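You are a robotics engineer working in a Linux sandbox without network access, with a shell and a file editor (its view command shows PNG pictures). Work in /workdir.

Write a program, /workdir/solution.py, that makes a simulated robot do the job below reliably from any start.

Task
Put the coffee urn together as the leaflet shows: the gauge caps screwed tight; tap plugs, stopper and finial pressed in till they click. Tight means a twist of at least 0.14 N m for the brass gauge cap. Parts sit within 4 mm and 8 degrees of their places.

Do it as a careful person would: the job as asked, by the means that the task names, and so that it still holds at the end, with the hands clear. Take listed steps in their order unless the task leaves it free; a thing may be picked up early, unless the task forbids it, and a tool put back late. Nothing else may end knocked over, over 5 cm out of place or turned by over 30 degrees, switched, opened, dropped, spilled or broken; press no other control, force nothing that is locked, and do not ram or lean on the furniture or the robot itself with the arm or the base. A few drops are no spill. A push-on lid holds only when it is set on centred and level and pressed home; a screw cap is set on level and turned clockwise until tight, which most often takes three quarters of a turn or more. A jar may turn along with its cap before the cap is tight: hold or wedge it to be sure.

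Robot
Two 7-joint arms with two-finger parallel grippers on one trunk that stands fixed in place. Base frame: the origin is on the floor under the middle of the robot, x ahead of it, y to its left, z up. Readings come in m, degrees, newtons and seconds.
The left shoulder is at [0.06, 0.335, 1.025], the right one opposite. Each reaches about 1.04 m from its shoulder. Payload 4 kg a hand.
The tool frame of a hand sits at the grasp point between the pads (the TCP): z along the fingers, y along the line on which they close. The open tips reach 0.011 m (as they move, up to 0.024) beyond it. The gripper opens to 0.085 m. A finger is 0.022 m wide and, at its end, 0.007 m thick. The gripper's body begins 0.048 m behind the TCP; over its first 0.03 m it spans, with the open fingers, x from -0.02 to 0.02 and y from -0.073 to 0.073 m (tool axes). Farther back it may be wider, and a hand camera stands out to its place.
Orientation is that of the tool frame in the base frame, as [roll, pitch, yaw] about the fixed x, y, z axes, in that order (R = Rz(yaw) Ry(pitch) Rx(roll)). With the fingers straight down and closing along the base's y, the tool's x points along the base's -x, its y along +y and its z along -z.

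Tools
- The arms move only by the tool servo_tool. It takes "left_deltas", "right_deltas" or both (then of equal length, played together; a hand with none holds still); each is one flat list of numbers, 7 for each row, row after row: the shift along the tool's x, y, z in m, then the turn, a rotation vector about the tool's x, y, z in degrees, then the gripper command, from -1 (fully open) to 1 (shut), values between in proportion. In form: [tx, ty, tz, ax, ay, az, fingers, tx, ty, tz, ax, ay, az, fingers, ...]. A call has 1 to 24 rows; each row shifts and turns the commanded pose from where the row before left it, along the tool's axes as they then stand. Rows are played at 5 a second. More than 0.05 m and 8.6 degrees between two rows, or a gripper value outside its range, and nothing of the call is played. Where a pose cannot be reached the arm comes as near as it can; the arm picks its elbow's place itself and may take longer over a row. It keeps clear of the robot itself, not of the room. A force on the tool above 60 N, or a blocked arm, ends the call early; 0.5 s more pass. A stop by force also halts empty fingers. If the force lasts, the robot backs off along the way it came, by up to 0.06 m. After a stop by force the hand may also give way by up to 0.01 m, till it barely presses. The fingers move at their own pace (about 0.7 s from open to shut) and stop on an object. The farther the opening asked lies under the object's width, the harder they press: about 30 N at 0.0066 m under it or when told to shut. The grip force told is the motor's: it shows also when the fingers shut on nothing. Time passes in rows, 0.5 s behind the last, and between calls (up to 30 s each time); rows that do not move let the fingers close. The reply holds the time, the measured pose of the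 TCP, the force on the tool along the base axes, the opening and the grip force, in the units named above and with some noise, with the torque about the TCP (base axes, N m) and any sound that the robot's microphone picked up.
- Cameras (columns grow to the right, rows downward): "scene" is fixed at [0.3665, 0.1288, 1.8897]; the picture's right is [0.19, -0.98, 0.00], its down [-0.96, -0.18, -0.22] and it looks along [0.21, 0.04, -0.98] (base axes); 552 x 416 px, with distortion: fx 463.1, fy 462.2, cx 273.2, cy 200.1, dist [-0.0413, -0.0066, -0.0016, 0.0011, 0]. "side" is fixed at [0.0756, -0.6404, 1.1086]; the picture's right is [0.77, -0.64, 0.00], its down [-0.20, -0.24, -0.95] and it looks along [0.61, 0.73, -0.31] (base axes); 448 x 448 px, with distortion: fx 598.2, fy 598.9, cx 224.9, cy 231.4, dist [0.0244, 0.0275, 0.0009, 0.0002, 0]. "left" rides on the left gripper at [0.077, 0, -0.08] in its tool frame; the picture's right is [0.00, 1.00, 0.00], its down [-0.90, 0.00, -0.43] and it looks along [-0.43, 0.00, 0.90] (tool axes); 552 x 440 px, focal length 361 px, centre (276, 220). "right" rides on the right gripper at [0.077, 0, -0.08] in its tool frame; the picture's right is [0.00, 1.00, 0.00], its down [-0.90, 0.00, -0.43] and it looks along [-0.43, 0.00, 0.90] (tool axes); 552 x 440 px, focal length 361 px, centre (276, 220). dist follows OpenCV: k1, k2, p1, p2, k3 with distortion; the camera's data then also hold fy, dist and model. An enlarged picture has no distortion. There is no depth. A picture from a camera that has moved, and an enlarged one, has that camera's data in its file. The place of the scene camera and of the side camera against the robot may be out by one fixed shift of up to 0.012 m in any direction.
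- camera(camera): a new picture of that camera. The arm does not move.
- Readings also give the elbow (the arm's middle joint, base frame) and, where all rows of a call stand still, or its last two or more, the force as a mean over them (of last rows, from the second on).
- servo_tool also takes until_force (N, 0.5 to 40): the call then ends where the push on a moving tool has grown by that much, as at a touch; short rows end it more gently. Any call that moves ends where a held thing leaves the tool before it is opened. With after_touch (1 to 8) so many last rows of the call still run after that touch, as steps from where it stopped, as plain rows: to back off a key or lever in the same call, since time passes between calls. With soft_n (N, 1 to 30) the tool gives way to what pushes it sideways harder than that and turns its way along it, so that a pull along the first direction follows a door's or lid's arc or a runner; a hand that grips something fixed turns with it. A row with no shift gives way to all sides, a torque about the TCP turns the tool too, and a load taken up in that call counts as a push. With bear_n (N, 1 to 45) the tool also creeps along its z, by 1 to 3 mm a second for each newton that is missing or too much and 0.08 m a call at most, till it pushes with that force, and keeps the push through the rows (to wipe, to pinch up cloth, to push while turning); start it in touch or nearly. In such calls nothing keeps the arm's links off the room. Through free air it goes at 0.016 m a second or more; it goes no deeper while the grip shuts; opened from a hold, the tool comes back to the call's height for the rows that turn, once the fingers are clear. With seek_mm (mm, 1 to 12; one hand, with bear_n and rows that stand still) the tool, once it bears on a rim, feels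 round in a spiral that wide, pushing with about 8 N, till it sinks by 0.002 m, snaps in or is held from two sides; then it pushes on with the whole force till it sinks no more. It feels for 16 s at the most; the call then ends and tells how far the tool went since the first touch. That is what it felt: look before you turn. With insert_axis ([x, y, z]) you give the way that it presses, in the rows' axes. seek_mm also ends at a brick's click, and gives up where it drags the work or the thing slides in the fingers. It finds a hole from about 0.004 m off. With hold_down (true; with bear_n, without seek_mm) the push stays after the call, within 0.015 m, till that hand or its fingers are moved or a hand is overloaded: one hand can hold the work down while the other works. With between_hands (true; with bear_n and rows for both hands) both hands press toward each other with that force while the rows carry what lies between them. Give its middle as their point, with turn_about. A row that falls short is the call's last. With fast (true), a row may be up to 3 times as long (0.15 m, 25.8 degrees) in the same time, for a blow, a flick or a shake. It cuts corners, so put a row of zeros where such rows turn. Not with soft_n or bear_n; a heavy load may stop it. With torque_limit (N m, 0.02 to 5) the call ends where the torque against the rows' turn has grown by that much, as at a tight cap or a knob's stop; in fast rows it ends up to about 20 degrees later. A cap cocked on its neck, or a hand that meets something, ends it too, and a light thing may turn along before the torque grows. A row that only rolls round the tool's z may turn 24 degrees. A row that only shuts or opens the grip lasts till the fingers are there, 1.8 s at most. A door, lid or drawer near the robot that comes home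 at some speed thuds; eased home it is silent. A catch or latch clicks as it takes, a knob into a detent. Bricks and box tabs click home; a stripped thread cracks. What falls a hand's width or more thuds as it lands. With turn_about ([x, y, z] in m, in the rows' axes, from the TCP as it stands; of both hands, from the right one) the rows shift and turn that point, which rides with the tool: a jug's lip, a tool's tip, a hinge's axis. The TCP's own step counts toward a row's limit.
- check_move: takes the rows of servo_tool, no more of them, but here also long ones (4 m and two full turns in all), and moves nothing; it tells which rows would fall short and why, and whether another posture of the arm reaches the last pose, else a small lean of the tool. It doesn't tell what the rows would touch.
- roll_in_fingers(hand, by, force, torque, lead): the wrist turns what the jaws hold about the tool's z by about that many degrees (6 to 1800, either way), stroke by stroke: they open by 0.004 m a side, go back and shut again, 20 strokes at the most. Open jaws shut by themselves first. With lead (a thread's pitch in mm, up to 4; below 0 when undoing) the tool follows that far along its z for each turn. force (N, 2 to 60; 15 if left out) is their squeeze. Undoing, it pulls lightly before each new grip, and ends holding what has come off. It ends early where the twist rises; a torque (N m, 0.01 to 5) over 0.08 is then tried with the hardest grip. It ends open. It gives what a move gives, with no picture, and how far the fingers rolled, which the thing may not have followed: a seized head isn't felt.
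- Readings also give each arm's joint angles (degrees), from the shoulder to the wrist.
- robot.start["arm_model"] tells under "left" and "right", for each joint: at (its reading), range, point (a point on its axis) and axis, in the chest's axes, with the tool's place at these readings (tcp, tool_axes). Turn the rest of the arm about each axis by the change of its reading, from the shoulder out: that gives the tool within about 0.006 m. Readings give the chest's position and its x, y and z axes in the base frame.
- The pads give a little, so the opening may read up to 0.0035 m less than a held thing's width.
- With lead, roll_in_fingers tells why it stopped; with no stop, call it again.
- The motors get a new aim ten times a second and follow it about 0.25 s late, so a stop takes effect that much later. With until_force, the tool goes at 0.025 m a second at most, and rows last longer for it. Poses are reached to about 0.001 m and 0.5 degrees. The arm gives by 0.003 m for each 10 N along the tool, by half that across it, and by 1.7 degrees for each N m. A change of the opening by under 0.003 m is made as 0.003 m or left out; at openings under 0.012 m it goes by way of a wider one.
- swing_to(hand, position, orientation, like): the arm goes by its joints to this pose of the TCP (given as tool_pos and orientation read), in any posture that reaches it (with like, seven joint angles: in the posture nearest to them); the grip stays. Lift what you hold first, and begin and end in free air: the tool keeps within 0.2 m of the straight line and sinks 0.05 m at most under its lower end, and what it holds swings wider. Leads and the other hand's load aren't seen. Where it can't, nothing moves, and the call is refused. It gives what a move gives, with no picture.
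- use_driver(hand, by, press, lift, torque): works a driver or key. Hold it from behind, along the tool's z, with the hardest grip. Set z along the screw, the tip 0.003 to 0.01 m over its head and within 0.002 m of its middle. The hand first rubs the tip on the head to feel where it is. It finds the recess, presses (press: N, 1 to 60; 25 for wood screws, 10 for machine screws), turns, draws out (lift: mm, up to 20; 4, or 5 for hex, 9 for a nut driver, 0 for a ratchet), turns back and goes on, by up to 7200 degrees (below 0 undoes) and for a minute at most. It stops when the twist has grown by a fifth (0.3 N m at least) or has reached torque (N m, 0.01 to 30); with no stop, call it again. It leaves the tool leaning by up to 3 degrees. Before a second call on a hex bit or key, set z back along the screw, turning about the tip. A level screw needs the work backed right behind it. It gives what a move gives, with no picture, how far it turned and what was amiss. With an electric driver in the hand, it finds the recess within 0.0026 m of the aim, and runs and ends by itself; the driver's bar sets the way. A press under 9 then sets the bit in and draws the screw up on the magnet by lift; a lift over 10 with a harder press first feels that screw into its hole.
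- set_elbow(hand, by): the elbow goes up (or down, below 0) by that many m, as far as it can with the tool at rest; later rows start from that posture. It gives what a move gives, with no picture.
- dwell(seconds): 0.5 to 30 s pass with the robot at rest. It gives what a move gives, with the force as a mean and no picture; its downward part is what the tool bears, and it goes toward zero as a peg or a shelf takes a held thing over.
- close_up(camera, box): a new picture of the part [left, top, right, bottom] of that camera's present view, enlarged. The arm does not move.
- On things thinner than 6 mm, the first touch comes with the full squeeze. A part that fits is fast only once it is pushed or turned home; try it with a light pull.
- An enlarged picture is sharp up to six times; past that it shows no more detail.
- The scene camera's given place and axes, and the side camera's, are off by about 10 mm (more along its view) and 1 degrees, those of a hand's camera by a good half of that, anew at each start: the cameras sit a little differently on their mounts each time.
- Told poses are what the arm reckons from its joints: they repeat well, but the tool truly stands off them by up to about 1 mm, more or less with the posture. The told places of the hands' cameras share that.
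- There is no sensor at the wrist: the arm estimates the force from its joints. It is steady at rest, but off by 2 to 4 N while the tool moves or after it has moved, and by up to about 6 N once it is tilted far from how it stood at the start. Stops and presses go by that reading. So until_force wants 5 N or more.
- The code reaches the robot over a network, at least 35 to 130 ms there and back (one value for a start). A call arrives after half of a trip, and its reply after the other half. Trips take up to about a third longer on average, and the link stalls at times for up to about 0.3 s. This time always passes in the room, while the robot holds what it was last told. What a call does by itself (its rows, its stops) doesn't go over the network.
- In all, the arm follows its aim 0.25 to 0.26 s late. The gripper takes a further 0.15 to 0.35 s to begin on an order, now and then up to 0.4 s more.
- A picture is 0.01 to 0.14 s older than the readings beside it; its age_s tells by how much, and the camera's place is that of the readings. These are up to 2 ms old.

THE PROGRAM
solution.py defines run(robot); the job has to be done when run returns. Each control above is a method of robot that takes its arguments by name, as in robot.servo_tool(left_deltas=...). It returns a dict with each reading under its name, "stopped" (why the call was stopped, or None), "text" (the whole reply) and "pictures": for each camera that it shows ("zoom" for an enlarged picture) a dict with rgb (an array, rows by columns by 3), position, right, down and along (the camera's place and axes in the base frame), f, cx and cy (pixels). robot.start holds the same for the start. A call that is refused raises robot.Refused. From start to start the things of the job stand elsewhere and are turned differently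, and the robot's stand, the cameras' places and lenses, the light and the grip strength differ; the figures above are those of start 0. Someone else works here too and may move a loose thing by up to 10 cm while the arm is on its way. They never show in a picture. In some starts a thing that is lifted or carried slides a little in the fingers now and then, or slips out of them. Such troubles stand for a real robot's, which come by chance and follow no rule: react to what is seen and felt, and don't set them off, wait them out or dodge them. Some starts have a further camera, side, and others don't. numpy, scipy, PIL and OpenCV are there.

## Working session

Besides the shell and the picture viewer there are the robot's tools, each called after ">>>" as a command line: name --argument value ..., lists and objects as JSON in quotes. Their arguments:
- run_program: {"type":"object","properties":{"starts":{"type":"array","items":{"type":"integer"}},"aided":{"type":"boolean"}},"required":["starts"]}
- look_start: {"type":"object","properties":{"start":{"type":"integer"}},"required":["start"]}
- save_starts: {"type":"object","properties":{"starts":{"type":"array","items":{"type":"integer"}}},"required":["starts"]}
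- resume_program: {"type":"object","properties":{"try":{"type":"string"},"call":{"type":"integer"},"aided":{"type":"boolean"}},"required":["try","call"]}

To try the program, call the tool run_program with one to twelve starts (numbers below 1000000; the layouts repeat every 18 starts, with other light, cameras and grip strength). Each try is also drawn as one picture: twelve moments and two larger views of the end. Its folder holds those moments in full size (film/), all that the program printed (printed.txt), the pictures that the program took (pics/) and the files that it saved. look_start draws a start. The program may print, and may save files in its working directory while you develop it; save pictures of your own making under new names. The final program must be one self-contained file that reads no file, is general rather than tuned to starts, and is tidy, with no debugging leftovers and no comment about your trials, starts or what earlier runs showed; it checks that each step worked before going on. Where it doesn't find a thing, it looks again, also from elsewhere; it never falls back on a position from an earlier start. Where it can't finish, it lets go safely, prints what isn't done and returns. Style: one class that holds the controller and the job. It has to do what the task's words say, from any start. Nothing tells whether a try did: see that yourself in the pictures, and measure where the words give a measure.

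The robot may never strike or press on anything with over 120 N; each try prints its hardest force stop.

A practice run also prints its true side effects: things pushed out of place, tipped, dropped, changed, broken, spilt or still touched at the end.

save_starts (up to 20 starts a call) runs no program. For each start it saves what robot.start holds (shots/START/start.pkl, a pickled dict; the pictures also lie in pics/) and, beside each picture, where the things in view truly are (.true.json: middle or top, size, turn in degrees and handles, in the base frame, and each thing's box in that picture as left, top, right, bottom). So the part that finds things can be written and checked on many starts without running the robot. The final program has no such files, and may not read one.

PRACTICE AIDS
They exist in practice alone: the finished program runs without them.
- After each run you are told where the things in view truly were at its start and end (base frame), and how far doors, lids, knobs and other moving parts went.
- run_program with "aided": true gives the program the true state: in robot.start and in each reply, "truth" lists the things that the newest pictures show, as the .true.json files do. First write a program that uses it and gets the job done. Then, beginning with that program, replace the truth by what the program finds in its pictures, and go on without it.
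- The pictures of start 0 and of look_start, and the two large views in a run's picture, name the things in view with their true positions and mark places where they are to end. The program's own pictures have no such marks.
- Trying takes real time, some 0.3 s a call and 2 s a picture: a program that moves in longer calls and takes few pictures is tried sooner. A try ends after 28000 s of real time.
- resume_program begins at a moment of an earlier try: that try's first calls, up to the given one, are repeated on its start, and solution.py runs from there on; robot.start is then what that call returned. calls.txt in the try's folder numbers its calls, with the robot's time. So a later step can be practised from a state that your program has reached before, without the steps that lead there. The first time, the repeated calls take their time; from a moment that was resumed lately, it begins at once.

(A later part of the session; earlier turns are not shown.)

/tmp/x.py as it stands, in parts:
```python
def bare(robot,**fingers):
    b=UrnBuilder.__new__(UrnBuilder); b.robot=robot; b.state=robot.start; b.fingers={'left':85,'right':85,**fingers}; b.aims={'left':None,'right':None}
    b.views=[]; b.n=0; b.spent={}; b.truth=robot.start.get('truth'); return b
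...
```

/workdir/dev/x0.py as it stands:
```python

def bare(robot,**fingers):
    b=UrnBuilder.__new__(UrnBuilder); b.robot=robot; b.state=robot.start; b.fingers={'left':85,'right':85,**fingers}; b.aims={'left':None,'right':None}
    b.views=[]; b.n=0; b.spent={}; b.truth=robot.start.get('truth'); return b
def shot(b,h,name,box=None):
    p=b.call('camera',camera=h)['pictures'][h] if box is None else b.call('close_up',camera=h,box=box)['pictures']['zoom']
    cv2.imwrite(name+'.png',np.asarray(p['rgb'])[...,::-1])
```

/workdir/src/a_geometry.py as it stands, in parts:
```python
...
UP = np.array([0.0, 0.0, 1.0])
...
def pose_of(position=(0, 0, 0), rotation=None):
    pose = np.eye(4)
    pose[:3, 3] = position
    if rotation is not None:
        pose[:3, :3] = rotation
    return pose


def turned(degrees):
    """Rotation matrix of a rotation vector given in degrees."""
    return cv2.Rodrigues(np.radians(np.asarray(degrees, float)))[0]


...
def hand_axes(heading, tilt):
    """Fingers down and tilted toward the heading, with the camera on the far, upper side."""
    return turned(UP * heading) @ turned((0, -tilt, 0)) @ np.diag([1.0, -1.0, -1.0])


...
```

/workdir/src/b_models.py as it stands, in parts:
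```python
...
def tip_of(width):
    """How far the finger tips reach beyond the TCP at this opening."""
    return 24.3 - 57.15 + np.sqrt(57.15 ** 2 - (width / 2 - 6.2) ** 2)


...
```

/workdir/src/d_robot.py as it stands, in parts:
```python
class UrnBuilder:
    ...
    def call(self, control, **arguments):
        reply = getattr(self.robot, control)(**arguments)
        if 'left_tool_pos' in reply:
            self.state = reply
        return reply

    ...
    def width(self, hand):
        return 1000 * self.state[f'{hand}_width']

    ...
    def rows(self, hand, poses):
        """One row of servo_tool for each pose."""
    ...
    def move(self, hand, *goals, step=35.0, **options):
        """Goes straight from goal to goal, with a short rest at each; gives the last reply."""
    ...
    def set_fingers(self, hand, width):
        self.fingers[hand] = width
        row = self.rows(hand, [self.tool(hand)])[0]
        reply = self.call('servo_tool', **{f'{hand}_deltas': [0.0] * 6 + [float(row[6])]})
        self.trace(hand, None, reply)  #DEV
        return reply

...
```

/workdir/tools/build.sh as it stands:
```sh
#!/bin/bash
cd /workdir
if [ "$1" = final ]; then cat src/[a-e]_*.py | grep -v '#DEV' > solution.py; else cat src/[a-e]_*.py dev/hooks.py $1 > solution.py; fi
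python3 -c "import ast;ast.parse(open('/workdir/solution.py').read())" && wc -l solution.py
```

>>> resume_program --try "035_start12" --call 212 --aided true

```text
start 12: the program ran to its end; ended at 817 s after 385 calls; force stops 0; side effects: none; picture: runs/040_start12/film.png
truly, at the start (base frame, m): inner coffee pot middle [0.775, 0.284, 0.78], turned -91.0 degrees; brass filter basket middle [0.77, 0.466, 0.75], turned -93.0 degrees; water spreader middle [0.615, 0.43, 0.733], turned -79.0 degrees; domed urn lid middle [0.794, -0.211, 0.765], turned -80.0 degrees; urn drip tray middle [0.553, 0.291, 0.73], turned -90.0 degrees; black drip grid middle [0.64, 0.283, 0.734], turned -88.0 degrees; gauge glass middle [0.647, -0.065, 0.777], turned -89.0 degrees; orange gauge seal middle [0.531, -0.036, 0.724], turned -80.0 degrees; gauge glass middle [0.648, -0.112, 0.777], turned -89.0 degrees; orange gauge seal middle [0.561, -0.089, 0.724], turned -88.0 degrees; brass finial middle [0.732, -0.036, 0.738], turned -79.0 degrees; brass gauge cap middle [0.581, -0.136, 0.734], turned -104.0 degrees; blue tap plug middle [0.649, -0.162, 0.748], turned -89.0 degrees; brass gauge cap middle [0.586, -0.196, 0.734], turned -111.0 degrees; red tap plug middle [0.651, -0.218, 0.748], turned -89.0 degrees; black filler stopper middle [0.54, -0.319, 0.734], turned -127.0 degrees
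truly, at the end (base frame, m): inner coffee pot middle [0.775, 0.284, 0.78], turned -91.0 degrees; brass filter basket middle [0.77, 0.466, 0.75], turned -93.0 degrees; water spreader middle [0.615, 0.43, 0.733], turned -79.0 degrees; domed urn lid middle [0.794, -0.211, 0.765], turned -80.0 degrees; urn drip tray middle [0.565, 0.11, 0.734], turned -90.0 degrees; black drip grid middle [0.565, 0.109, 0.742], turned -90.0 degrees; gauge glass middle [0.623, 0.07, 0.875], turned -90.0 degrees; orange gauge seal middle [0.544, -0.034, 0.729], turned -51.0 degrees; gauge glass middle [0.623, 0.15, 0.875], turned -62.0 degrees; orange gauge seal middle [0.561, -0.089, 0.724], turned -88.0 degrees; brass finial middle [0.732, -0.036, 0.738], turned -79.0 degrees; brass gauge cap middle [0.581, -0.136, 0.734], turned -104.0 degrees; blue tap plug middle [0.567, 0.15, 0.831], turned -89.0 degrees; brass gauge cap middle [0.586, -0.196, 0.734], turned -111.0 degrees; red tap plug middle [0.567, 0.07, 0.831], turned -90.0 degrees; black filler stopper middle [0.54, -0.319, 0.734], turned -127.0 degrees
r1.5 a0 at2.4,-0.3 w18.9 z4.7 on 10t9 end [2. 0. 9.]t22 TAMP z6.8 [2. 0. 8.]t24 [2. 0. 8.]t24
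r1.5 a90 at0.1,1.6 w17.9 z0.3 on 9t3 end [ 0. -1.  0.]t0
r1.5 a180 at-2.6,-0.0 w17.2 z9.5S on 16t3 end [-1. -1.  8.]t16 TAMP z6.1 [-1. -1.  7.]t18 [-1. -1.  7.]t17
r1.5 a270 at-0.3,-1.9 w17.5 z5.9S on 12t3 end [1. 0. 7.]t19 TAMP z6.9 [1. 1. 7.]t16 [0. 0. 7.]t15
r1.5 a45 at0.2,0.2 w17.5 z8.7S on 12t2 end [0. 1. 8.]t27 TAMP z6.6 [1. 2. 8.]t26 [0. 1. 8.]t25
r1.5 a225 at-1.1,-1.3 w16.4 z11.3S on 18t1 end [ 0. -1.  0.]t0
r2.3 a0 at2.4,-0.3 w17.2 z4.3 on 11t8 end [0. 0. 0.]t0
r2.3 a90 at0.1,1.6 w17.5 z4.2S on 11t3 end [-1.  1.  8.]t20 TAMP z5.4 [0. 2. 8.]t23 [-1.  0.  8.]t22
r2.3 a180 at-1.2,0.1 w17.5 z8.2S on 12t1 end [ 0. -1.  8.]t26 TAMP z4.4 [ 0. -2.  8.]t27 [ 0. -1.  8.]t26
r2.3 a270 at-1.0,-2.7 w13.3 z10.9S on 16t1 BACK [ 1. -2. 24.]t1
r2.3 a45 at0.1,1.6 w17.2 z3.1 on 11t3 end [0. 0. 6.]t12 TAMP z-0.1 [ 1. -1.  0.]t0 [1. 0. 0.]t0
r2.3 a225 at-1.7,-2.1 w17.5 z8.3S on 13t4 end [-1. -3.  9.]t31 TAMP z7.0 [ 0. -2.  8.]t28 [ 0. -2.  8.]t28
r3 a0 at2.4,-0.3 w17.5 z7.3S on 11t7 end [2. 1. 9.]t32 TAMP z7.4 [2. 2. 8.]t33 [2. 1. 8.]t32
r3 a90 at-0.1,3.0 w13.7 z9.2S on 14t1 BACK [-2.  2. 24.]t1
r3 a180 at-3.3,-0.8 w17.5 z5.4S on 11t29 end [-4. -4.  7.]t54 TAMP z8.9 [-3. -3.  7.]t56 [-4. -4.  7.]t57
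r3 a270 at-1.0,-2.7 w17.5 z5.6 on 12t0 end [ 1. -2.  8.]t22 TAMP z4.3 [ 1. -2.  8.]t26 [ 0. -2.  8.]t25
r3 a45 at2.2,1.1 w17.5 z8.1S on 15t15 end [3. 3. 7.]t55 TAMP z4.4 [5. 4. 7.]t59 [4. 4. 7.]t59
lost [544. -34. 729.] 90
```

```bash
cd /workdir; cat > dev/x1.py <<'E'
def run(robot):
    b=bare(robot,right=31.7); h='right'; b.trace=lambda *a:None
    axes=hand_axes(40,22); fw=turned(UP*40)@(1,0,0)
    G=lambda x,y,z,back=2:pose_of(np.array([x,y,z+1])-back*fw-axes@(-11,0,tip_of(18.7)),axes)
    def seal(near):
        b.call('camera',camera=h); t=min([t for t in b.truth if 'seal' in t['name']],key=lambda t:np.linalg.norm(np.array(t['centre'])*1000-near)); return np.array(t['centre'])*1000,min(t['tilt'],180-t['tilt'])
    c=np.array([531.,-36,724]); home=c.copy(); g=np.array([623,149.7,919]); g0=g+(0.7,-1,0)
    b.move(h,G(531,-36,1000),G(531,-36,760))
    side=turned(UP*40)@(0,1,0); V=[(928.5,16.5),(926,16.5),(926,18),(924,17.5)]; res={v:[] for v in V}
    try:
     for dx,dy in ((0,0),(1,0),(0,1),(-1,0),(0,-1),(.9,.9),(-.9,-.9)):
      for v in V:
        b.move(h,G(*c[:2],745)); c,t=seal(c)
        if t>20 or abs(c[2]-724)>2: print('lost',c,t); return
        b.move(h,G(*c[:2],720),step=10,until_force=8); b.set_fingers(h,13); b.move(h,G(*c[:2],745),step=12)
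        p=g0+dx*fw+dy*side
        b.move(h,G(*c[:2],960),G(*p[:2],960),G(*p[:2],934)); b.move(h,G(*p[:2],932)); s0,t0=seal(g)
        b.move(h,G(*p[:2],v[0]),step=3); w0=b.width(h); b.set_fingers(h,v[1]); w1=b.width(h)
        r=b.move(h,G(*p[:2],915.5),step=3); s1,t1=seal(g)
        b.aims[h]=None; b.set_fingers(h,26); s2,t2=seal(g)
        res[v].append(f"{((s0-g)@fw):.0f},{((s0-g)@side):.0f} w{w0:.0f}>{w1:.1f} on{(s1-g)[2]:.0f} "+('ok' if abs(s2[2]-g[2])<2 else f'JAM{t2}'))
        if np.abs(s2-g).max()>14: return
        b.move(h,G(*g0[:2],max(s2[2]-4.5,915.5)),step=5); b.set_fingers(h,15.5); b.move(h,G(*g0[:2],931),step=5); b.set_fingers(h,12)
        b.move(h,G(*g[:2],960),G(*home[:2],960),G(*home[:2],740),G(*home[:2],721)); b.set_fingers(h,31.7); c=home
    finally:
     for v in V: print(v,' | '.join(res[v]))
E
cat dev/x0.py dev/x1.py >/tmp/x.py; tools/build.sh /tmp/x.py
```

```text
1345 solution.py
```

>>> resume_program --try "035_start12" --call 212 --aided true

```text
start 12: the program ran to its end; ended at 1069 s after 561 calls; force stops 0; side effects: none; picture: runs/041_start12/film.png
truly, at the start (base frame, m): inner coffee pot middle [0.775, 0.284, 0.78], turned -91.0 degrees; brass filter basket middle [0.77, 0.466, 0.75], turned -93.0 degrees; water spreader middle [0.615, 0.43, 0.733], turned -79.0 degrees; domed urn lid middle [0.794, -0.211, 0.765], turned -80.0 degrees; urn drip tray middle [0.553, 0.291, 0.73], turned -90.0 degrees; black drip grid middle [0.64, 0.283, 0.734], turned -88.0 degrees; gauge glass middle [0.647, -0.065, 0.777], turned -89.0 degrees; orange gauge seal middle [0.531, -0.036, 0.724], turned -80.0 degrees; gauge glass middle [0.648, -0.112, 0.777], turned -89.0 degrees; orange gauge seal middle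 [0.561, -0.089, 0.724], turned -88.0 degrees; brass finial middle [0.732, -0.036, 0.738], turned -79.0 degrees; brass gauge cap middle [0.581, -0.136, 0.734], turned -104.0 degrees; blue tap plug middle [0.649, -0.162, 0.748], turned -89.0 degrees; brass gauge cap middle [0.586, -0.196, 0.734], turned -111.0 degrees; red tap plug middle [0.651, -0.218, 0.748], turned -89.0 degrees; black filler stopper middle [0.54, -0.319, 0.734], turned -127.0 degrees
truly, at the end (base frame, m): inner coffee pot middle [0.775, 0.284, 0.78], turned -91.0 degrees; brass filter basket middle [0.77, 0.466, 0.75], turned -93.0 degrees; water spreader middle [0.615, 0.43, 0.733], turned -79.0 degrees; domed urn lid middle [0.794, -0.211, 0.765], turned -80.0 degrees; urn drip tray middle [0.565, 0.11, 0.734], turned -90.0 degrees; black drip grid middle [0.565, 0.109, 0.742], turned -90.0 degrees; gauge glass middle [0.623, 0.07, 0.875], turned -90.0 degrees; orange gauge seal middle [0.529, -0.035, 0.724], turned -93.0 degrees; gauge glass middle [0.624, 0.15, 0.875], turned -61.0 degrees; orange gauge seal middle [0.561, -0.089, 0.724], turned -88.0 degrees; brass finial middle [0.732, -0.036, 0.738], turned -79.0 degrees; brass gauge cap middle [0.581, -0.136, 0.734], turned -104.0 degrees; blue tap plug middle [0.567, 0.15, 0.831], turned -89.0 degrees; brass gauge cap middle [0.586, -0.196, 0.734], turned -111.0 degrees; red tap plug middle [0.567, 0.07, 0.831], turned -90.0 degrees; black filler stopper middle [0.54, -0.319, 0.734], turned -127.0 degrees
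(928.5, 16.5) -0,-1 w14>17.2 on1 ok | 2,0 w14>16.8 on7 JAM17 | -1,1 w14>16.8 on0 ok | -0,-1 w14>17.2 on1 ok | 0,-1 w14>16.8 on1 ok | -1,1 w14>16.8 on9 ok | -2,-1 w14>17.2 on4 ok
(926, 16.5) -1,0 w14>17.2 on5 JAM11 | 2,-1 w14>17.2 on9 JAM11 | -1,1 w14>16.8 on3 ok | -0,-1 w14>16.8 on3 ok | -0,-1 w14>16.8 on4 ok | 0,2 w14>17.2 on1 ok | -3,-1 w14>17.2 on8 JAM48
(926, 18) -1,1 w14>17.9 on8 JAM31 | 0,0 w14>17.5 on0 ok | -1,1 w14>18.9 on0 ok | -2,-1 w14>17.5 on0 ok | -0,-1 w14>17.9 on0 ok | 2,0 w14>17.9 on0 ok | -1,-1 w13>18.9 on4 ok
(924, 17.5) -0,-1 w12>17.2 on0 ok | 0,0 w14>18.5 on0 ok | -1,1 w14>17.9 on5 ok | -2,-1 w14>17.5 on0 ok | 0,-1 w14>17.5 on0 ok | -1,1 w14>20.0 on8 JAM33 | -0,-2 w14>17.9 on5 ok
```

```bash
cd /workdir; python3 - <<'E'
s=open('dev/x1.py').read()
s=s.replace("V=[(928.5,16.5),(926,16.5),(926,18),(924,17.5)]","V=[5,6,7,8]")
a=s.index("        b.move(h,G(*p[:2],v[0])"); e=s.index("        b.aims[h]=None; b.set_fingers(h,26)")
s=s[:a]+'''        def spiral(z0,z1,r,n):
            ps=[G(p[0]+r*np.cos(k*np.pi/2.5),p[1]+r*np.sin(k*np.pi/2.5),z0+(z1-z0)*(k+1)/n) for k in range(n)]+[G(*p[:2],z1)]
            b.call('servo_tool',right_deltas=b.rows(h,ps).ravel().tolist())
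        if v==5: b.move(h,G(*p[:2],928),step=3); w0=b.width(h); b.set_fingers(h,17); w1=b.width(h); spiral(928,915.5,1.5,20)
        if v==6: spiral(930,922,1.5,15); w0=b.width(h); b.set_fingers(h,17.5); w1=b.width(h); spiral(922,915.5,1.5,10)
        if v==7: b.move(h,G(*p[:2],928.5),step=3); w0=b.width(h); b.set_fingers(h,16.5); w1=b.width(h); b.move(h,G(*p[:2],918),step=3); spiral(918,915.5,2,12)
        if v==8: w0=b.width(h); spiral(930,915.5,1.5,22); w1=b.width(h)
        s1,t1=seal(g)
'''+s[e:]
s=s.replace("((0,0),(1,0),(0,1),(-1,0),(0,-1),(.9,.9),(-.9,-.9))","((1.3,0),(0,1.3),(-1.3,0),(0,-1.3),(1,1),(-1,-1),(1,-1),(-1,1))")
open('dev/x1.py','w').write(s)
E
cat dev/x0.py dev/x1.py >/tmp/x.py; tools/build.sh /tmp/x.py
```

```text
1351 solution.py
```

>>> resume_program --try "035_start12" --call 212 --aided true

```text
start 12: the program ran to its end; ended at 843 s after 351 calls; force stops 0; side effects: none; picture: runs/042_start12/film.png
truly, at the start (base frame, m): inner coffee pot middle [0.775, 0.284, 0.78], turned -91.0 degrees; brass filter basket middle [0.77, 0.466, 0.75], turned -93.0 degrees; water spreader middle [0.615, 0.43, 0.733], turned -79.0 degrees; domed urn lid middle [0.794, -0.211, 0.765], turned -80.0 degrees; urn drip tray middle [0.553, 0.291, 0.73], turned -90.0 degrees; black drip grid middle [0.64, 0.283, 0.734], turned -88.0 degrees; gauge glass middle [0.647, -0.065, 0.777], turned -89.0 degrees; orange gauge seal middle [0.531, -0.036, 0.724], turned -80.0 degrees; gauge glass middle [0.648, -0.112, 0.777], turned -89.0 degrees; orange gauge seal middle [0.561, -0.089, 0.724], turned -88.0 degrees; brass finial middle [0.732, -0.036, 0.738], turned -79.0 degrees; brass gauge cap middle [0.581, -0.136, 0.734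], turned -104.0 degrees; blue tap plug middle [0.649, -0.162, 0.748], turned -89.0 degrees; brass gauge cap middle [0.586, -0.196, 0.734], turned -111.0 degrees; red tap plug middle [0.651, -0.218, 0.748], turned -89.0 degrees; black filler stopper middle [0.54, -0.319, 0.734], turned -127.0 degrees
truly, at the end (base frame, m): inner coffee pot middle [0.775, 0.284, 0.78], turned -91.0 degrees; brass filter basket middle [0.77, 0.466, 0.75], turned -93.0 degrees; water spreader middle [0.615, 0.43, 0.733], turned -79.0 degrees; domed urn lid middle [0.794, -0.211, 0.765], turned -80.0 degrees; urn drip tray middle [0.564, 0.108, 0.734], turned -89.0 degrees; black drip grid middle [0.565, 0.108, 0.742], turned -89.0 degrees; gauge glass middle [0.623, 0.069, 0.875], turned -90.0 degrees; orange gauge seal middle [0.65, 0.178, 0.728], turned -39.0 degrees; gauge glass middle [0.622, 0.15, 0.875], turned -61.0 degrees; orange gauge seal middle [0.561, -0.089, 0.724], turned -88.0 degrees; brass gauge cap middle [0.581, -0.136, 0.734], turned -104.0 degrees; blue tap plug middle [0.566, 0.149, 0.831], turned -88.0 degrees; brass gauge cap middle [0.586, -0.196, 0.734], turned -111.0 degrees; red tap plug middle [0.567, 0.069, 0.831], turned -89.0 degrees; black filler stopper middle [0.54, -0.319, 0.734], turned -127.0 degrees; steel coffee urn middle [0.662, 0.092, 0.819], turned -90.0 degrees
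5 2,0 w14>17.2 on8 JAM51 | -1,1 w14>16.8 on2 ok | -1,0 w14>16.8 on1 ok | 0,-1 w14>16.8 on1 ok | 1,1 w13>17.5 on8 JAM32
6 1,-0 w13>17.5 on0 ok | -1,1 w14>17.9 on8 JAM12 | -1,0 w14>17.9 on6 JAM12 | 0,-1 w14>17.5 on2 ok | 1,2 w14>17.5 on5 JAM0
7 1,-0 w14>16.8 on0 ok | -1,2 w14>17.2 on1 ok | -2,-1 w14>16.8 on8 JAM39 | -1,-1 w14>16.8 on1 ok
8 2,-1 w14>18.5 on3 ok | -1,1 w14>18.5 on5 ok | -0,-1 w13>17.9 on6 ok | -0,-2 w13>18.5 on5 ok
```

```bash
cd /workdir; python3 - <<'E'
s=open('dev/x1.py').read()
s=s.replace("V=[5,6,7,8]","V=[(13,1.0),(13,0),(14.5,1.0)]").replace("b.set_fingers(h,13);","b.set_fingers(h,v[0]);")
a=s.index("        if v==5"); e=s.index("        s1,t1=seal(g)\n        b.aims")
s=s[:a]+'''        w0=b.width(h); spiral(930,915.5,v[1],20); w1=b.width(h); F=b.state['right_wrist_force'][2]; gf=b.state['right_gripper_force']
'''+s[e:]
s=s.replace("on{(s1-g)[2]:.0f} ","F{F:.0f} g{gf:.0f} on{(s1-g)[2]:.0f} ").replace("(1,-1),(-1,1))","(1,-1),(-1,1),(1.8,0),(-1.8,0))")
s=s.replace("b.set_fingers(h,15.5); b.move(h,G(*g0[:2],931),step=5); b.set_fingers(h,12)","b.set_fingers(h,14.5); b.move(h,G(*g0[:2],931),step=5); b.set_fingers(h,11)")
open('dev/x1.py','w').write(s)
E
cat dev/x0.py dev/x1.py >/tmp/x.py; tools/build.sh /tmp/x.py
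```

```text
1348 solution.py
```

>>> resume_program --try "035_start12" --call 212 --aided true

```text
start 12: the program ran to its end; ended at 405 s after 57 calls; force stops 0; side effects: none; picture: runs/043_start12/film.png
truly, at the start (base frame, m): inner coffee pot middle [0.775, 0.284, 0.78], turned -91.0 degrees; brass filter basket middle [0.77, 0.466, 0.75], turned -93.0 degrees; water spreader middle [0.615, 0.43, 0.733], turned -79.0 degrees; domed urn lid middle [0.794, -0.211, 0.765], turned -80.0 degrees; urn drip tray middle [0.553, 0.291, 0.73], turned -90.0 degrees; black drip grid middle [0.64, 0.283, 0.734], turned -88.0 degrees; gauge glass middle [0.647, -0.065, 0.777], turned -89.0 degrees; orange gauge seal middle [0.531, -0.036, 0.724], turned -80.0 degrees; gauge glass middle [0.648, -0.112, 0.777], turned -89.0 degrees; orange gauge seal middle [0.561, -0.089, 0.724], turned -88.0 degrees; brass finial middle [0.732, -0.036, 0.738], turned -79.0 degrees; brass gauge cap middle [0.581, -0.136, 0.734], turned -104.0 degrees; blue tap plug middle [0.649, -0.162, 0.748], turned -89.0 degrees; brass gauge cap middle [0.586, -0.196, 0.734], turned -111.0 degrees; red tap plug middle [0.651, -0.218, 0.748], turned -89.0 degrees; black filler stopper middle [0.54, -0.319, 0.734], turned -127.0 degrees
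truly, at the end (base frame, m): inner coffee pot middle [0.775, 0.284, 0.78], turned -91.0 degrees; brass filter basket middle [0.77, 0.466, 0.75], turned -93.0 degrees; water spreader middle [0.615, 0.43, 0.733], turned -79.0 degrees; domed urn lid middle [0.794, -0.211, 0.765], turned -80.0 degrees; urn drip tray middle [0.563, 0.106, 0.734], turned -89.0 degrees; black drip grid middle [0.564, 0.105, 0.742], turned -88.0 degrees; gauge glass middle [0.622, 0.068, 0.875], turned -89.0 degrees; orange gauge seal middle [0.536, -0.03, 0.729], turned -49.0 degrees; gauge glass middle [0.62, 0.148, 0.876], turned -60.0 degrees; orange gauge seal middle [0.525, -0.129, 0.729], turned -139.0 degrees; brass finial middle [0.732, -0.036, 0.738], turned -79.0 degrees; brass gauge cap middle [0.581, -0.136, 0.734], turned -104.0 degrees; blue tap plug middle [0.565, 0.146, 0.831], turned -88.0 degrees; brass gauge cap middle [0.586, -0.196, 0.734], turned -111.0 degrees; red tap plug middle [0.566, 0.066, 0.831], turned -89.0 degrees; black filler stopper middle [0.54, -0.319, 0.734], turned -127.0 degrees
lost [536. -30. 729.] 90
(13, 1.0) 1,-0 w14>14.0 F6 g4 on12 JAM12
(13, 0) 0,0 w13>12.7 F13 g0 on0 ok
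(14.5, 1.0) 1,-0 w15>17.9 F10 g11 on8 JAM60
```

```bash
cd /workdir && ls && ls src dev tools && wc -l src/*.py && cat src/a_*.py src/b_*.py
```

```text
dev
pics
runs
shots
solution.py
src
start0
tools
v
dev:
b2.py
ba.py
base.py
c1.py
c2.py
c3.py
c4.py
c5.py
c6.py
cal.pkl
cal2.pkl
cal3.pkl
cams0.pkl
d1.py
e1.py
e2.py
e3.py
e4.py
geo.py
h1.py
h2.py
h3.py
hooks.py
lg.py
m1.py
m2.py
m3.py
m4.py
m5.py
m6.py
mount.py
mount2.py
off.py
p1.py
p2.py
p3.py
s1.py
t1.py
t2.py
t3.py
t4.py
t5.py
t6.py
t7.py
truth0.pkl
u1.py
u2.py
u3.py
urn0.pkl
urn1.pkl
urn2.pkl
x0.py
x1.py

src:
a_geometry.py
b_models.py
c_vision.py
d_robot.py
e_job.py

tools:
a.sh
build.sh
last.sh
lp.py
mont.py
o.sh
pv.py
s.py
  194 src/a_geometry.py
  161 src/b_models.py
  259 src/c_vision.py
  344 src/d_robot.py
  310 src/e_job.py
 1268 total
import functools
from types import SimpleNamespace

import cv2
import numpy as np
from scipy.optimize import least_squares
from scipy.spatial.transform import Rotation

UP = np.array([0.0, 0.0, 1.0])


# ---------------------------------------------------------------- poses (4 x 4 matrices, mm)

def pose_of(position=(0, 0, 0), rotation=None):
    pose = np.eye(4)
    pose[:3, 3] = position
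    if rotation is not None:
        pose[:3, :3] = rotation
    return pose


def turned(degrees):
    """Rotation matrix of a rotation vector given in degrees."""
    return cv2.Rodrigues(np.radians(np.asarray(degrees, float)))[0]


def upright(x=0.0, y=0.0, z=0.0, yaw=0.0):
    return pose_of((x, y, z), turned(UP * yaw))


def nudged(pose, change, pivot=(0, 0, 0)):
    """The pose shifted and turned about a pivot, all six numbers along its own axes."""
    rotation = turned(change[3:])
    return pose @ pose_of(np.add(change[:3], pivot) - rotation @ pivot, rotation)


def shifted(pose, offset):
    return pose_of(offset) @ pose


def inverse(pose):
    return pose_of(-pose[:3, 3] @ pose[:3, :3], pose[:3, :3].T)


def apply(pose, points):
    return np.asarray(points, float) @ pose[:3, :3].T + pose[:3, 3]


def yaw_of(pose):
    return np.degrees(np.arctan2(pose[1, 0], pose[0, 0]))


def lean_of(pose):
    return np.degrees(np.arccos(np.clip(pose[2, 2], -1, 1)))


def gap_between(a, b):
    """Distance (mm) and angle (degrees) from one pose to another."""
    turn = Rotation.from_matrix(a[:3, :3].T @ b[:3, :3])
    return np.linalg.norm(a[:3, 3] - b[:3, 3]), np.degrees(turn.magnitude())


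def hand_axes(heading, tilt):
    """Fingers down and tilted toward the heading, with the camera on the far, upper side."""
    return turned(UP * heading) @ turned((0, -tilt, 0)) @ np.diag([1.0, -1.0, -1.0])


# ---------------------------------------------------------------- shapes

def shape(rings=(), bands=(), lines=(), sides=(), balls=(), tubes=(), boxes=(), colour=None, spots=()):
    """A thing in its own frame, with the origin under its middle and z up.

    Seen as edges: rings (z, radius[, x, y]), bands (rings that show only from the side), lines (from, to)
    and the outlines of round sides (z0, radius0, z1, radius1) and of balls (z, radius). Solid: tubes (z0, z1, outer, inner[, x, y])
    and boxes (x0, x1, y0, y1, z0, z1). The spots are points of its surface that show its colour.
    """
    def table(rows, width):
        return np.array([tuple(r) + (0,) * (width - len(r)) for r in rows], float).reshape(-1, width)
    return SimpleNamespace(rings=table(rings, 4), bands=table(bands, 4), lines=np.array(lines, float).reshape(-1, 2, 3),
                           sides=table(sides, 4), balls=balls, tubes=table(tubes, 6), boxes=table(boxes, 6),
                           colour=colour, spots=table(spots, 3))


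def circle(z, radius, count=12):
    angles = np.arange(count) * 2 * np.pi / count
    return [(radius * np.cos(a), radius * np.sin(a), z) for a in angles]


def frame(x0, x1, y0, y1, z):
    corners = [(x0, y0, z), (x1, y0, z), (x1, y1, z), (x0, y1, z)]
    return [(corners[i - 1], corners[i]) for i in range(4)]


def lathe(profile, bore=None, rings=(), **more):
    """A round thing from its profile of (z, radius) pairs; a bore is (z0, z1, radius)."""
    sides = [(*a, *b) for a, b in zip(profile, profile[1:]) if b[0] > a[0]]
    tubes = []
    for z0, r0, z1, r1 in sides:
        steps = np.linspace((z0, r0), (z1, r1), 2 + int(abs(r1 - r0) // 6))
        for (low, a), (high, b) in zip(steps, steps[1:]):
            hollow = bore is not None and bore[0] <= (low + high) / 2 <= bore[1]
            tubes.append((low, high, min(a, b), bore[2] if hollow else 0))
    mouths = [(z, bore[2]) for z in bore[:2]] if bore else []
    return shape(rings=[*profile, *mouths, *rings], sides=sides, tubes=tubes, **more)


def block(x, y, z0, z1):
    """The edges of a box that reaches x and y to either side."""
    return (frame(-x, x, -y, y, z0) + frame(-x, x, -y, y, z1)
            + [((a, b, z0), (a, b, z1)) for a in (-x, x) for b in (-y, y)])


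def edge_points(form, eye, spacing):
    """Points along the edges of a shape as seen from the eye, and the edges' directions."""
    points, directions, lines = [], [], list(form.lines)
    for z, radius, x, y in [*form.rings, *(form.bands if np.hypot(*eye[:2]) > 0.3 * abs(eye[2]) else ())]:
        count = int(np.clip(2 * np.pi * radius / spacing, 16, 120))
        angles = (np.arange(count) + 0.5) * 2 * np.pi / count
        points.append(np.c_[x + radius * np.cos(angles), y + radius * np.sin(angles), np.full(count, z)])
        directions.append(np.c_[-np.sin(angles), np.cos(angles), np.zeros(count)])
    for z, radius in form.balls:
        sight = eye - UP * z
        axes = np.linalg.svd(sight[None])[2][1:]
        spokes = np.array(circle(0, 1, int(np.clip(2 * np.pi * radius / spacing, 16, 120))))[:, :2] @ axes
        near = radius ** 2 / (sight @ sight)
        points.append(UP * z + near * sight + radius * np.sqrt(max(1 - near, 0)) * spokes)
        directions.append(np.cross(spokes, sight / np.linalg.norm(sight)))
    for z0, r0, z1, r1 in form.sides:
        cosine = (r0 + (r1 - r0) * (eye[2] - z0) / (z1 - z0)) / max(np.hypot(*eye[:2]), 1e-6)
        if abs(cosine) < 0.95:
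            for a in np.arctan2(eye[1], eye[0]) + np.array([-1, 1]) * np.arccos(cosine):
                lines.append(np.array([(r * np.cos(a), r * np.sin(a), z) for z, r in ((z0, r0), (z1, r1))]))
    for start, end in lines:
        length = np.linalg.norm(end - start)
        along = (end - start) / length
        sight = (eye - start) / np.linalg.norm(eye - start)
        count = int(np.clip(length * np.linalg.norm(np.cross(along, sight)) / spacing + 0.5, 0, 50))
        points.append(start + np.outer((np.arange(count) + 0.5) / max(count, 1), end - start))
        directions.append(np.tile(along, (count, 1)))
    return np.vstack(points), np.vstack(directions)


def hidden(form, points, eye, margin):
    """Which points the shape's solids, grown by the margin, hide from the eye."""
    rays = eye - points
    rays = np.where(np.abs(rays) < 1e-9, 1e-9, rays)
    result = np.zeros(len(points), bool)
    for z0, z1, outer, inner, x, y in form.tubes:
        ends = (np.array([[z0 - margin], [z1 + margin]]) - points[:, 2]) / rays[:, 2]
        first, last = np.maximum(ends.min(0), 0), np.minimum(ends.max(0), 1)
        flat, way = points[:, :2] - (x, y), rays[:, :2]
        nearest = np.clip(-(flat * way).sum(1) / (way * way).sum(1), first, last)
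        radii = np.linalg.norm(flat + np.array([first, nearest, last])[..., None] * way, axis=2)
        result |= (first < last) & (radii[1] < outer + margin) & (radii.max(0) > (inner - margin) * (inner > 0))
    for box in form.boxes:
        ends = (np.array([box[0::2] - margin, box[1::2] + margin])[:, None] - points) / rays
        result |= np.maximum(ends.min(0).max(1), 0) < np.minimum(ends.max(0).min(1), 1)
    return result


def skin(form, spacing):
    """Points all over the surface of the shape's solids."""
    def spread(low, high):
        return np.linspace(low, high, 2 + int((high - low) // spacing))
    points = []
    for z0, z1, outer, _, x, y in form.tubes:
        points += [np.add(circle(z, outer, 8 + int(6 * outer // spacing)), (x, y, 0)) for z in spread(z0, z1)]
    for box in form.boxes:
        cells = np.stack(np.meshgrid(*(spread(*box[k:k + 2]) for k in (0, 2, 4))), -1).reshape(-1, 3)
        points.append(cells[((cells == box[0::2]) | (cells == box[1::2])).any(1)])
    return np.vstack(points)


def gaps_to(form, points, within):
    """For each of the shape's solids its distance from the nearest point, below zero where one lies inside."""
    ends = np.r_[form.boxes, [(x - r, x + r, y - r, y + r, z0, z1) for z0, z1, r, _, x, y in form.tubes] or np.zeros((0, 6))]
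    points = points[((points > ends[:, 0::2].min(0) - within) & (points < ends[:, 1::2].max(0) + within)).all(1)]
    if len(points) == 0:
        return []
    beyond = [np.maximum(box[0::2] - points, points - box[1::2]) for box in form.boxes]
    for z0, z1, outer, inner, x, y in form.tubes:
        radii = np.hypot(points[:, 0] - x, points[:, 1] - y)
        beyond.append(np.c_[np.maximum(radii - outer, inner - radii if inner else -outer),
                            np.maximum(z0 - points[:, 2], points[:, 2] - z1)])
    return [(np.linalg.norm(np.maximum(b, 0), axis=1) + np.minimum(b.max(1), 0)).min() for b in beyond]


def between(start, end, step, turn_step=8.0):
    """Poses in even steps along the straight way from start to end, the start left out."""
    turn = Rotation.from_matrix(start[:3, :3].T @ end[:3, :3]).as_rotvec(degrees=True)
    shift = end[:3, 3] - start[:3, 3]
    count = int(max(np.linalg.norm(shift) / step, np.linalg.norm(turn) / turn_step)) + 1
    return [pose_of(start[:3, 3] + share * shift, start[:3, :3] @ turned(share * turn))
            for share in np.arange(1, count + 1) / count]


EDGE_CONTRAST = 0.035
EDGE_NOISE = 0.5

# Ranges of log(red / green), log(green / blue) and log(brightness), all against the table's white.
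COLOURS = {
    'brass': ((0.08, 0.36), (0.35, 9), (-1.6, 9)), 'wood': ((0.08, 0.36), (0.2, 1.0), (-1.2, 9)),
    'orange': ((0.36, 1.0), (0.5, 9), (-1.4, 9)), 'red': ((0.85, 9), (-0.5, 1.0), (-1.4, 9)),
    'blue': ((-9, -0.1), (-9, -0.3), (-1.4, 9)), 'black': ((-9, 9), (-9, 9), (-9, -1.2)),
    'grey': ((-0.12, 0.12), (-0.2, 0.12), (-3, 9)), 'green': ((-0.4, -0.025), (-0.1, 0.4), (-1.4, 9))}


def tip_of(width):
    """How far the finger tips reach beyond the TCP at this opening."""
    return 24.3 - 57.15 + np.sqrt(57.15 ** 2 - (width / 2 - 6.2) ** 2)


def strip_border(width, inset):
    """Points round the light strip on each finger's side, so far inside its border."""
    border = [(y, z) for y in (1.8 + inset, 7.1 - inset) for z in range(-35, -14, 4)]
    border += [(y, inset - 37.25) for y in (3, 4, 5, 6)]
    return np.array([(10.5, side * (width / 2 + y), tip_of(width) + z) for y, z in border for side in (-1, 1)])


def gripper_shape(width):
    """The fingers with their links, and the whole hand with its camera and wrist, in the tool frame."""
    tip, half = tip_of(width), width / 2
    finger = [(-10.8, 10.8, half, half + 7, tip - 37.5, tip), (-9, 9, half, half + 13, tip - 37.5, tip - 6),
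              (-14, 14, half + 8, half + 20, tip - 42, tip - 28), (-14, 14, half + 3, half + 31, tip - 58, tip - 40),
              (-19, 19, 0, 62 + 0.13 * width, -100, -62), (-19, 19, half + 3, 48 + 0.25 * width, -66, tip - 56)]
    fingers = finger + [(x0, x1, -y1, -y0, z0, z1) for x0, x1, y0, y1, z0, z1 in finger]
    body = [(-20, 20, -38, 38, -100, -48), (-55, 38, -38, 38, -145, -83), (38, 99, -24, 24, -125, -83),
            (-46, 80, -46, 46, -180, -140), (-48, 48, -48, 48, -350, -180)]
    strip = [((y, -37), (y, -7)) for y in (1.8, 7.1)] + [((2, z), (6.5, z)) for z in (-37.25, -2.55)]
    lines = [[(10.5, side * (half + y), tip + z) for y, z in line] for line in strip for side in (-1, 1)]
    return shape(lines=lines, boxes=fingers), shape(boxes=fingers + body)


GAUGES = [(-94, 40), (-94, -40)]
TAPS = [(-150, 40), (-150, -40)]
FILLER = (0, -99)

URN = shape(
    rings=[(198, 76.4), (198, 73.2), (196.5, 71.55), (190, 57.8), (187.7, 55.7)]
    + [(*ring, *at) for at in GAUGES for ring in ((195, 9.6), (195, 7.9), (193.6, 6.6), (116, 10.6), (116, 8.65))]
    + [(*ring, *at) for at in TAPS for ring in ((108, 12.2), (108, 7.65), (106.6, 6.56))]
    + [(*ring, *FILLER) for ring in ((186, 15), (186, 12.27), (184.6, 11.15))],
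    lines=[((-190, -70, z), (-190, 70, z)) for z in (0,)]
    + [((-188, y, z), (-110, y, z)) for y in (-76.6, 76.6) for z in (0, 12)],
    tubes=[(0, 190, 75, 58), (190, 198, 76.4, 73.2), (151, 186, 15, 12.3, *FILLER)]
    + [(*tube, *at) for at in GAUGES for tube in ((183, 195, 9.6, 7.9), (167, 183, 11.6, 0), (92, 116, 10.6, 8.7))]
    + [(*tube, *at) for at in TAPS for tube in ((80, 108, 12.2, 7.7), (67, 80, 5, 0))],
    boxes=[(-190, -60, -76.6, 76.6, 0, 4), (-190, -109, 71.5, 76.6, 0, 12), (-190, -109, -76.6, -71.5, 0, 12),
           (-113, -109, -76.6, 76.6, 0, 12), (-140, -60, 34, 46, 88, 100), (-140, -60, -46, -34, 88, 100)])


def plug_shape(colour):
    handle = [((x, -16, 41.75), (x, 16, 41.75)) for x in (-3.6, 3.6)]
    handle += [((-2.5, y, 41.75), (2.5, y, 41.75)) for y in (-17.75, 17.75)]
    handle += [((x, y, 25), (x, y, 40)) for x in (-3.6, 3.6) for y in (-17.75, 17.75)]
    handle += [((x, y, 23.3), (x, y + 7, 23.3)) for x in (-3.6, 3.6) for y in (-16, 9)]
    return lathe([(0, 6), (18, 6), (18, 8.5), (22, 8.5)], lines=handle, boxes=[(-3.6, 3.6, -17.75, 17.75, 23.3, 41.75)],
                 colour=colour, spots=[(x, y, z) for y in (-12, -4, 4, 12) for x, z in ((0, 42), (-4, 33), (4, 33))])


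SHAPES = {
    'urn': URN,
    'rack': shape(lines=block(20, 100, 0, 25), boxes=[(-20, 20, -100, 100, 0, 25)], colour='wood',
                  spots=[(x, y, 25) for x in (-15, 15) for y in range(-90, 91, 20)]),
    'tray': shape(lines=block(70, 36, 0, 20) + frame(-67, 67, -33, 33, 20) + frame(-67, 67, -33, 33, 3),
                  boxes=[(-70, 70, -36, 36, 0, 3), (-70, 70, -36, -33, 0, 20), (-70, 70, 33, 36, 0, 20),
                         (-70, -67, -36, 36, 0, 20), (67, 70, -36, 36, 0, 20)],
                  colour='grey', spots=[(x, y, 3) for y in (-20, 0, 20) for x in (-50, -25, 0, 25, 50)]),
    'grid': shape(lines=block(32, 66, 0, 10), boxes=[(-32, 32, -66, 66, 0, 10), (-12, 12, -3, 3, 10, 28)],
                  colour='black', spots=[(x, y, 10) for x in (-29, 0, 29) for y in range(-63, 64, 21)]),
    'blue plug': plug_shape('blue'),
    'red plug': plug_shape('red'),
    'glass': lathe([(0.5, 5.9), (104, 5.9)], bands=[(z, 6.4) for z in (22, 37.5, 53, 68, 83)],
                   colour='green', spots=circle(105, 4.5, 8) + circle(95, 6, 6)),
    'seal': lathe([(0, 9.35), (9, 9.35)], bore=(0, 8.3, 6.5), colour='orange', spots=circle(9, 8)),
    'cap': lathe([(0, 13.75), (26.3, 13.7), (28, 12.3)], colour='brass', spots=circle(28, 8) + circle(14, 14)),
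    'stopper': lathe([(0, 10.2), (12, 10.4), (12, 15), (25, 15), (28, 12)], colour='black',
                     spots=circle(28, 8) + circle(19, 15)),
    'pot': lathe([(0, 54), (100, 54), (100, 63), (103, 63), (103, 54), (120, 54)], bore=(3, 118.6, 50.5),
                 colour='grey', spots=circle(103, 59) + circle(3, 30)),
    'basket': lathe([(0, 46.8), (45, 47), (45, 55.85), (48, 55.85), (48, 47), (61, 47)], bore=(38, 59.8, 43.9),
                    rings=[(38, 36.7)], colour='brass', spots=circle(48, 53) + circle(25, 47)),
    'spreader': lathe([(0, 41.55), (2, 41.55), (2, 3.3), (7, 3.3), (7, 9), (23, 9), (25.5, 7)], colour='black',
                      spots=circle(25.5, 4, 6) + circle(16, 9, 6)),
    'lid': lathe([(0.5, 70), (35.8, 70), (52, 52), (62, 12.3), (78, 12.3), (80, 10.5), (80, 4), (90, 4)],
                 colour='black', spots=circle(80, 8, 6) + circle(70, 12.3, 6)),
    'finial': shape(rings=[(0, 9.5), (13, 9.5)], sides=[(0, 9.5, 13, 9.5)], balls=[(21.5, 12.45)],
                    tubes=[(0, 16, 9.5, 0), (16, 27, 11, 0), (19.5, 23.5, 12.3, 0), (27, 37, 5, 0)], colour='brass',
                    spots=circle(30, 9.5) + circle(7, 9.5)),
}
COUNTS = {kind: 2 if kind in ('glass', 'seal', 'cap') else 1 for kind in SHAPES}
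RACK_FEET = {'glass': 5, 'blue plug': 7, 'red plug': 7}
OBLONG = ('rack', 'tray', 'grid', 'blue plug', 'red plug')
WIDE = ('tray', 'grid', 'pot', 'basket', 'spreader', 'lid')


def handling(width, low, back, tilts, entry, spots=((0, 0),), spare=(13, 7), lift=25, slide=0, short=0, clicks=False, soft=False):
    """How a part is held and put in, in its own frame.

    The fingers close along its y on a spot of this width; the pads' lowest corner is at the height
    low, so far back from the spot. The hand's tilts and spare openings are listed best first. The
    part comes free after the lift, and meets its seat's guides at the entry height; where there is
    no room above the seat, it slides in from so far in front.
    """
    return SimpleNamespace(**locals())


HANDLING = {
    'tray': handling(3, 8, 10, (8, 0), 8, spots=((0, -34.5), (0, 34.5)), spare=(20, 12), slide=80, short=4.5),
    'grid': handling(6, 12, 2, (50,), 16, spare=(18, 12), slide=80),
    'blue plug': handling(36, 24, 3, (45,), 18, spare=(7,), lift=35, clicks=True),
    'red plug': handling(36, 24, 3, (45,), 18, spare=(7,), lift=35, clicks=True),
    'glass': handling(12, 94, 1.5, (35, 25, 45), 92, lift=35),
    'seal': handling(18.7, 1.5, 4, (20, 30, 40), 13, soft=True),
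    'cap': handling(27.6, 12, 4, (25, 35, 45), 16),
    'stopper': handling(29.6, 13.5, 3, (30, 40, 20), 12, clicks=True),
    'pot': handling(5, 105, 6, (30, 40, 20), 104, spots=((0, 52.2), (0, -52.2)), spare=(17,)),
    'basket': handling(3.5, 50, 4, (30, 40, 20), 45, spots=((0, 45.5), (0, -45.5)), spare=(17,)),
    'spreader': handling(18, 9, 5, (20, 30), 23),
    'lid': handling(24.6, 64, 2, (35, 45, 25), 38),
    'finial': handling(24.5, 10, 2, (35, 45, 25, 55), 11, clicks=True),
}

# The leaflet's steps in their order: the part, what it goes on, and its seat there.
LEAFLET = [
    ('tray', 'urn', upright(-150, 0, 4, -90)), ('grid', 'tray', upright(0, 0, 4, 90)),
    ('blue plug', 'urn', upright(*TAPS[0], 90)), ('red plug', 'urn', upright(*TAPS[1], 90)),
    *((kind, 'urn', upright(*at, z)) for kind, z in (('glass', 103), ('seal', 195), ('cap', 190)) for at in GAUGES),
    ('stopper', 'urn', upright(*FILLER, 174)), ('pot', 'urn', upright(z=90)), ('basket', 'urn', upright(z=165)),
    ('spreader', 'basket', upright(z=38)), ('lid', 'urn', upright(z=190)), ('finial', 'lid', upright(z=80)),
]
TRIES_ASIDE = [(0, 0, 0), (0, 0, 0), (-2, 0, 0), (2, 0, 0), (0, 2, 0), (0, -2, 0)]
CAP_TIGHT = 186
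CAP_PITCH = 1.5
CAP_TORQUE = 0.28

TABLE = SimpleNamespace(x=(490, 960), y=(-350, 680), z=720)
SHOULDERS = {'left': np.array([60, 335, 1025]), 'right': np.array([60, -335, 1025])}
SIDES = {'left': 1, 'right': -1}
EASY_POSTURE = [0, 20, 0, 100, 0, 50, 0]
FREE_HEIGHT = 1120

# Viewpoints over a hand's half of the table: x, distance from the middle, height, heading and tilt.
VIEWPOINTS = [(600, 275, 490, 0, 30), (620, 0, 500, 0, 30), (760, 260, 460, 0, 25), (660, 400, 440, -60, 40),
              (520, 250, 440, 0, 25), (780, 60, 480, -10, 32)]

# The loose things in the order of the search, and the likeness from which each is taken as found.
SURE = {'grid': 0.6, 'basket': 0.5, 'pot': 0.42, 'lid': 0.38, 'spreader': 0.42, 'tray': 0.38, 'rack': 0.3, 'blue plug': 0.33,
        'red plug': 0.33, 'glass': 0.18, 'stopper': 0.45, 'cap': 0.4, 'finial': 0.5, 'seal': 0.45}
RIVALS = {'cap': [('finial', -0.15)], 'finial': [('cap', 0.15)]}


@functools.lru_cache(maxsize=None)
def hand_skin(width):
    return skin(gripper_shape(width)[1], 6)
```

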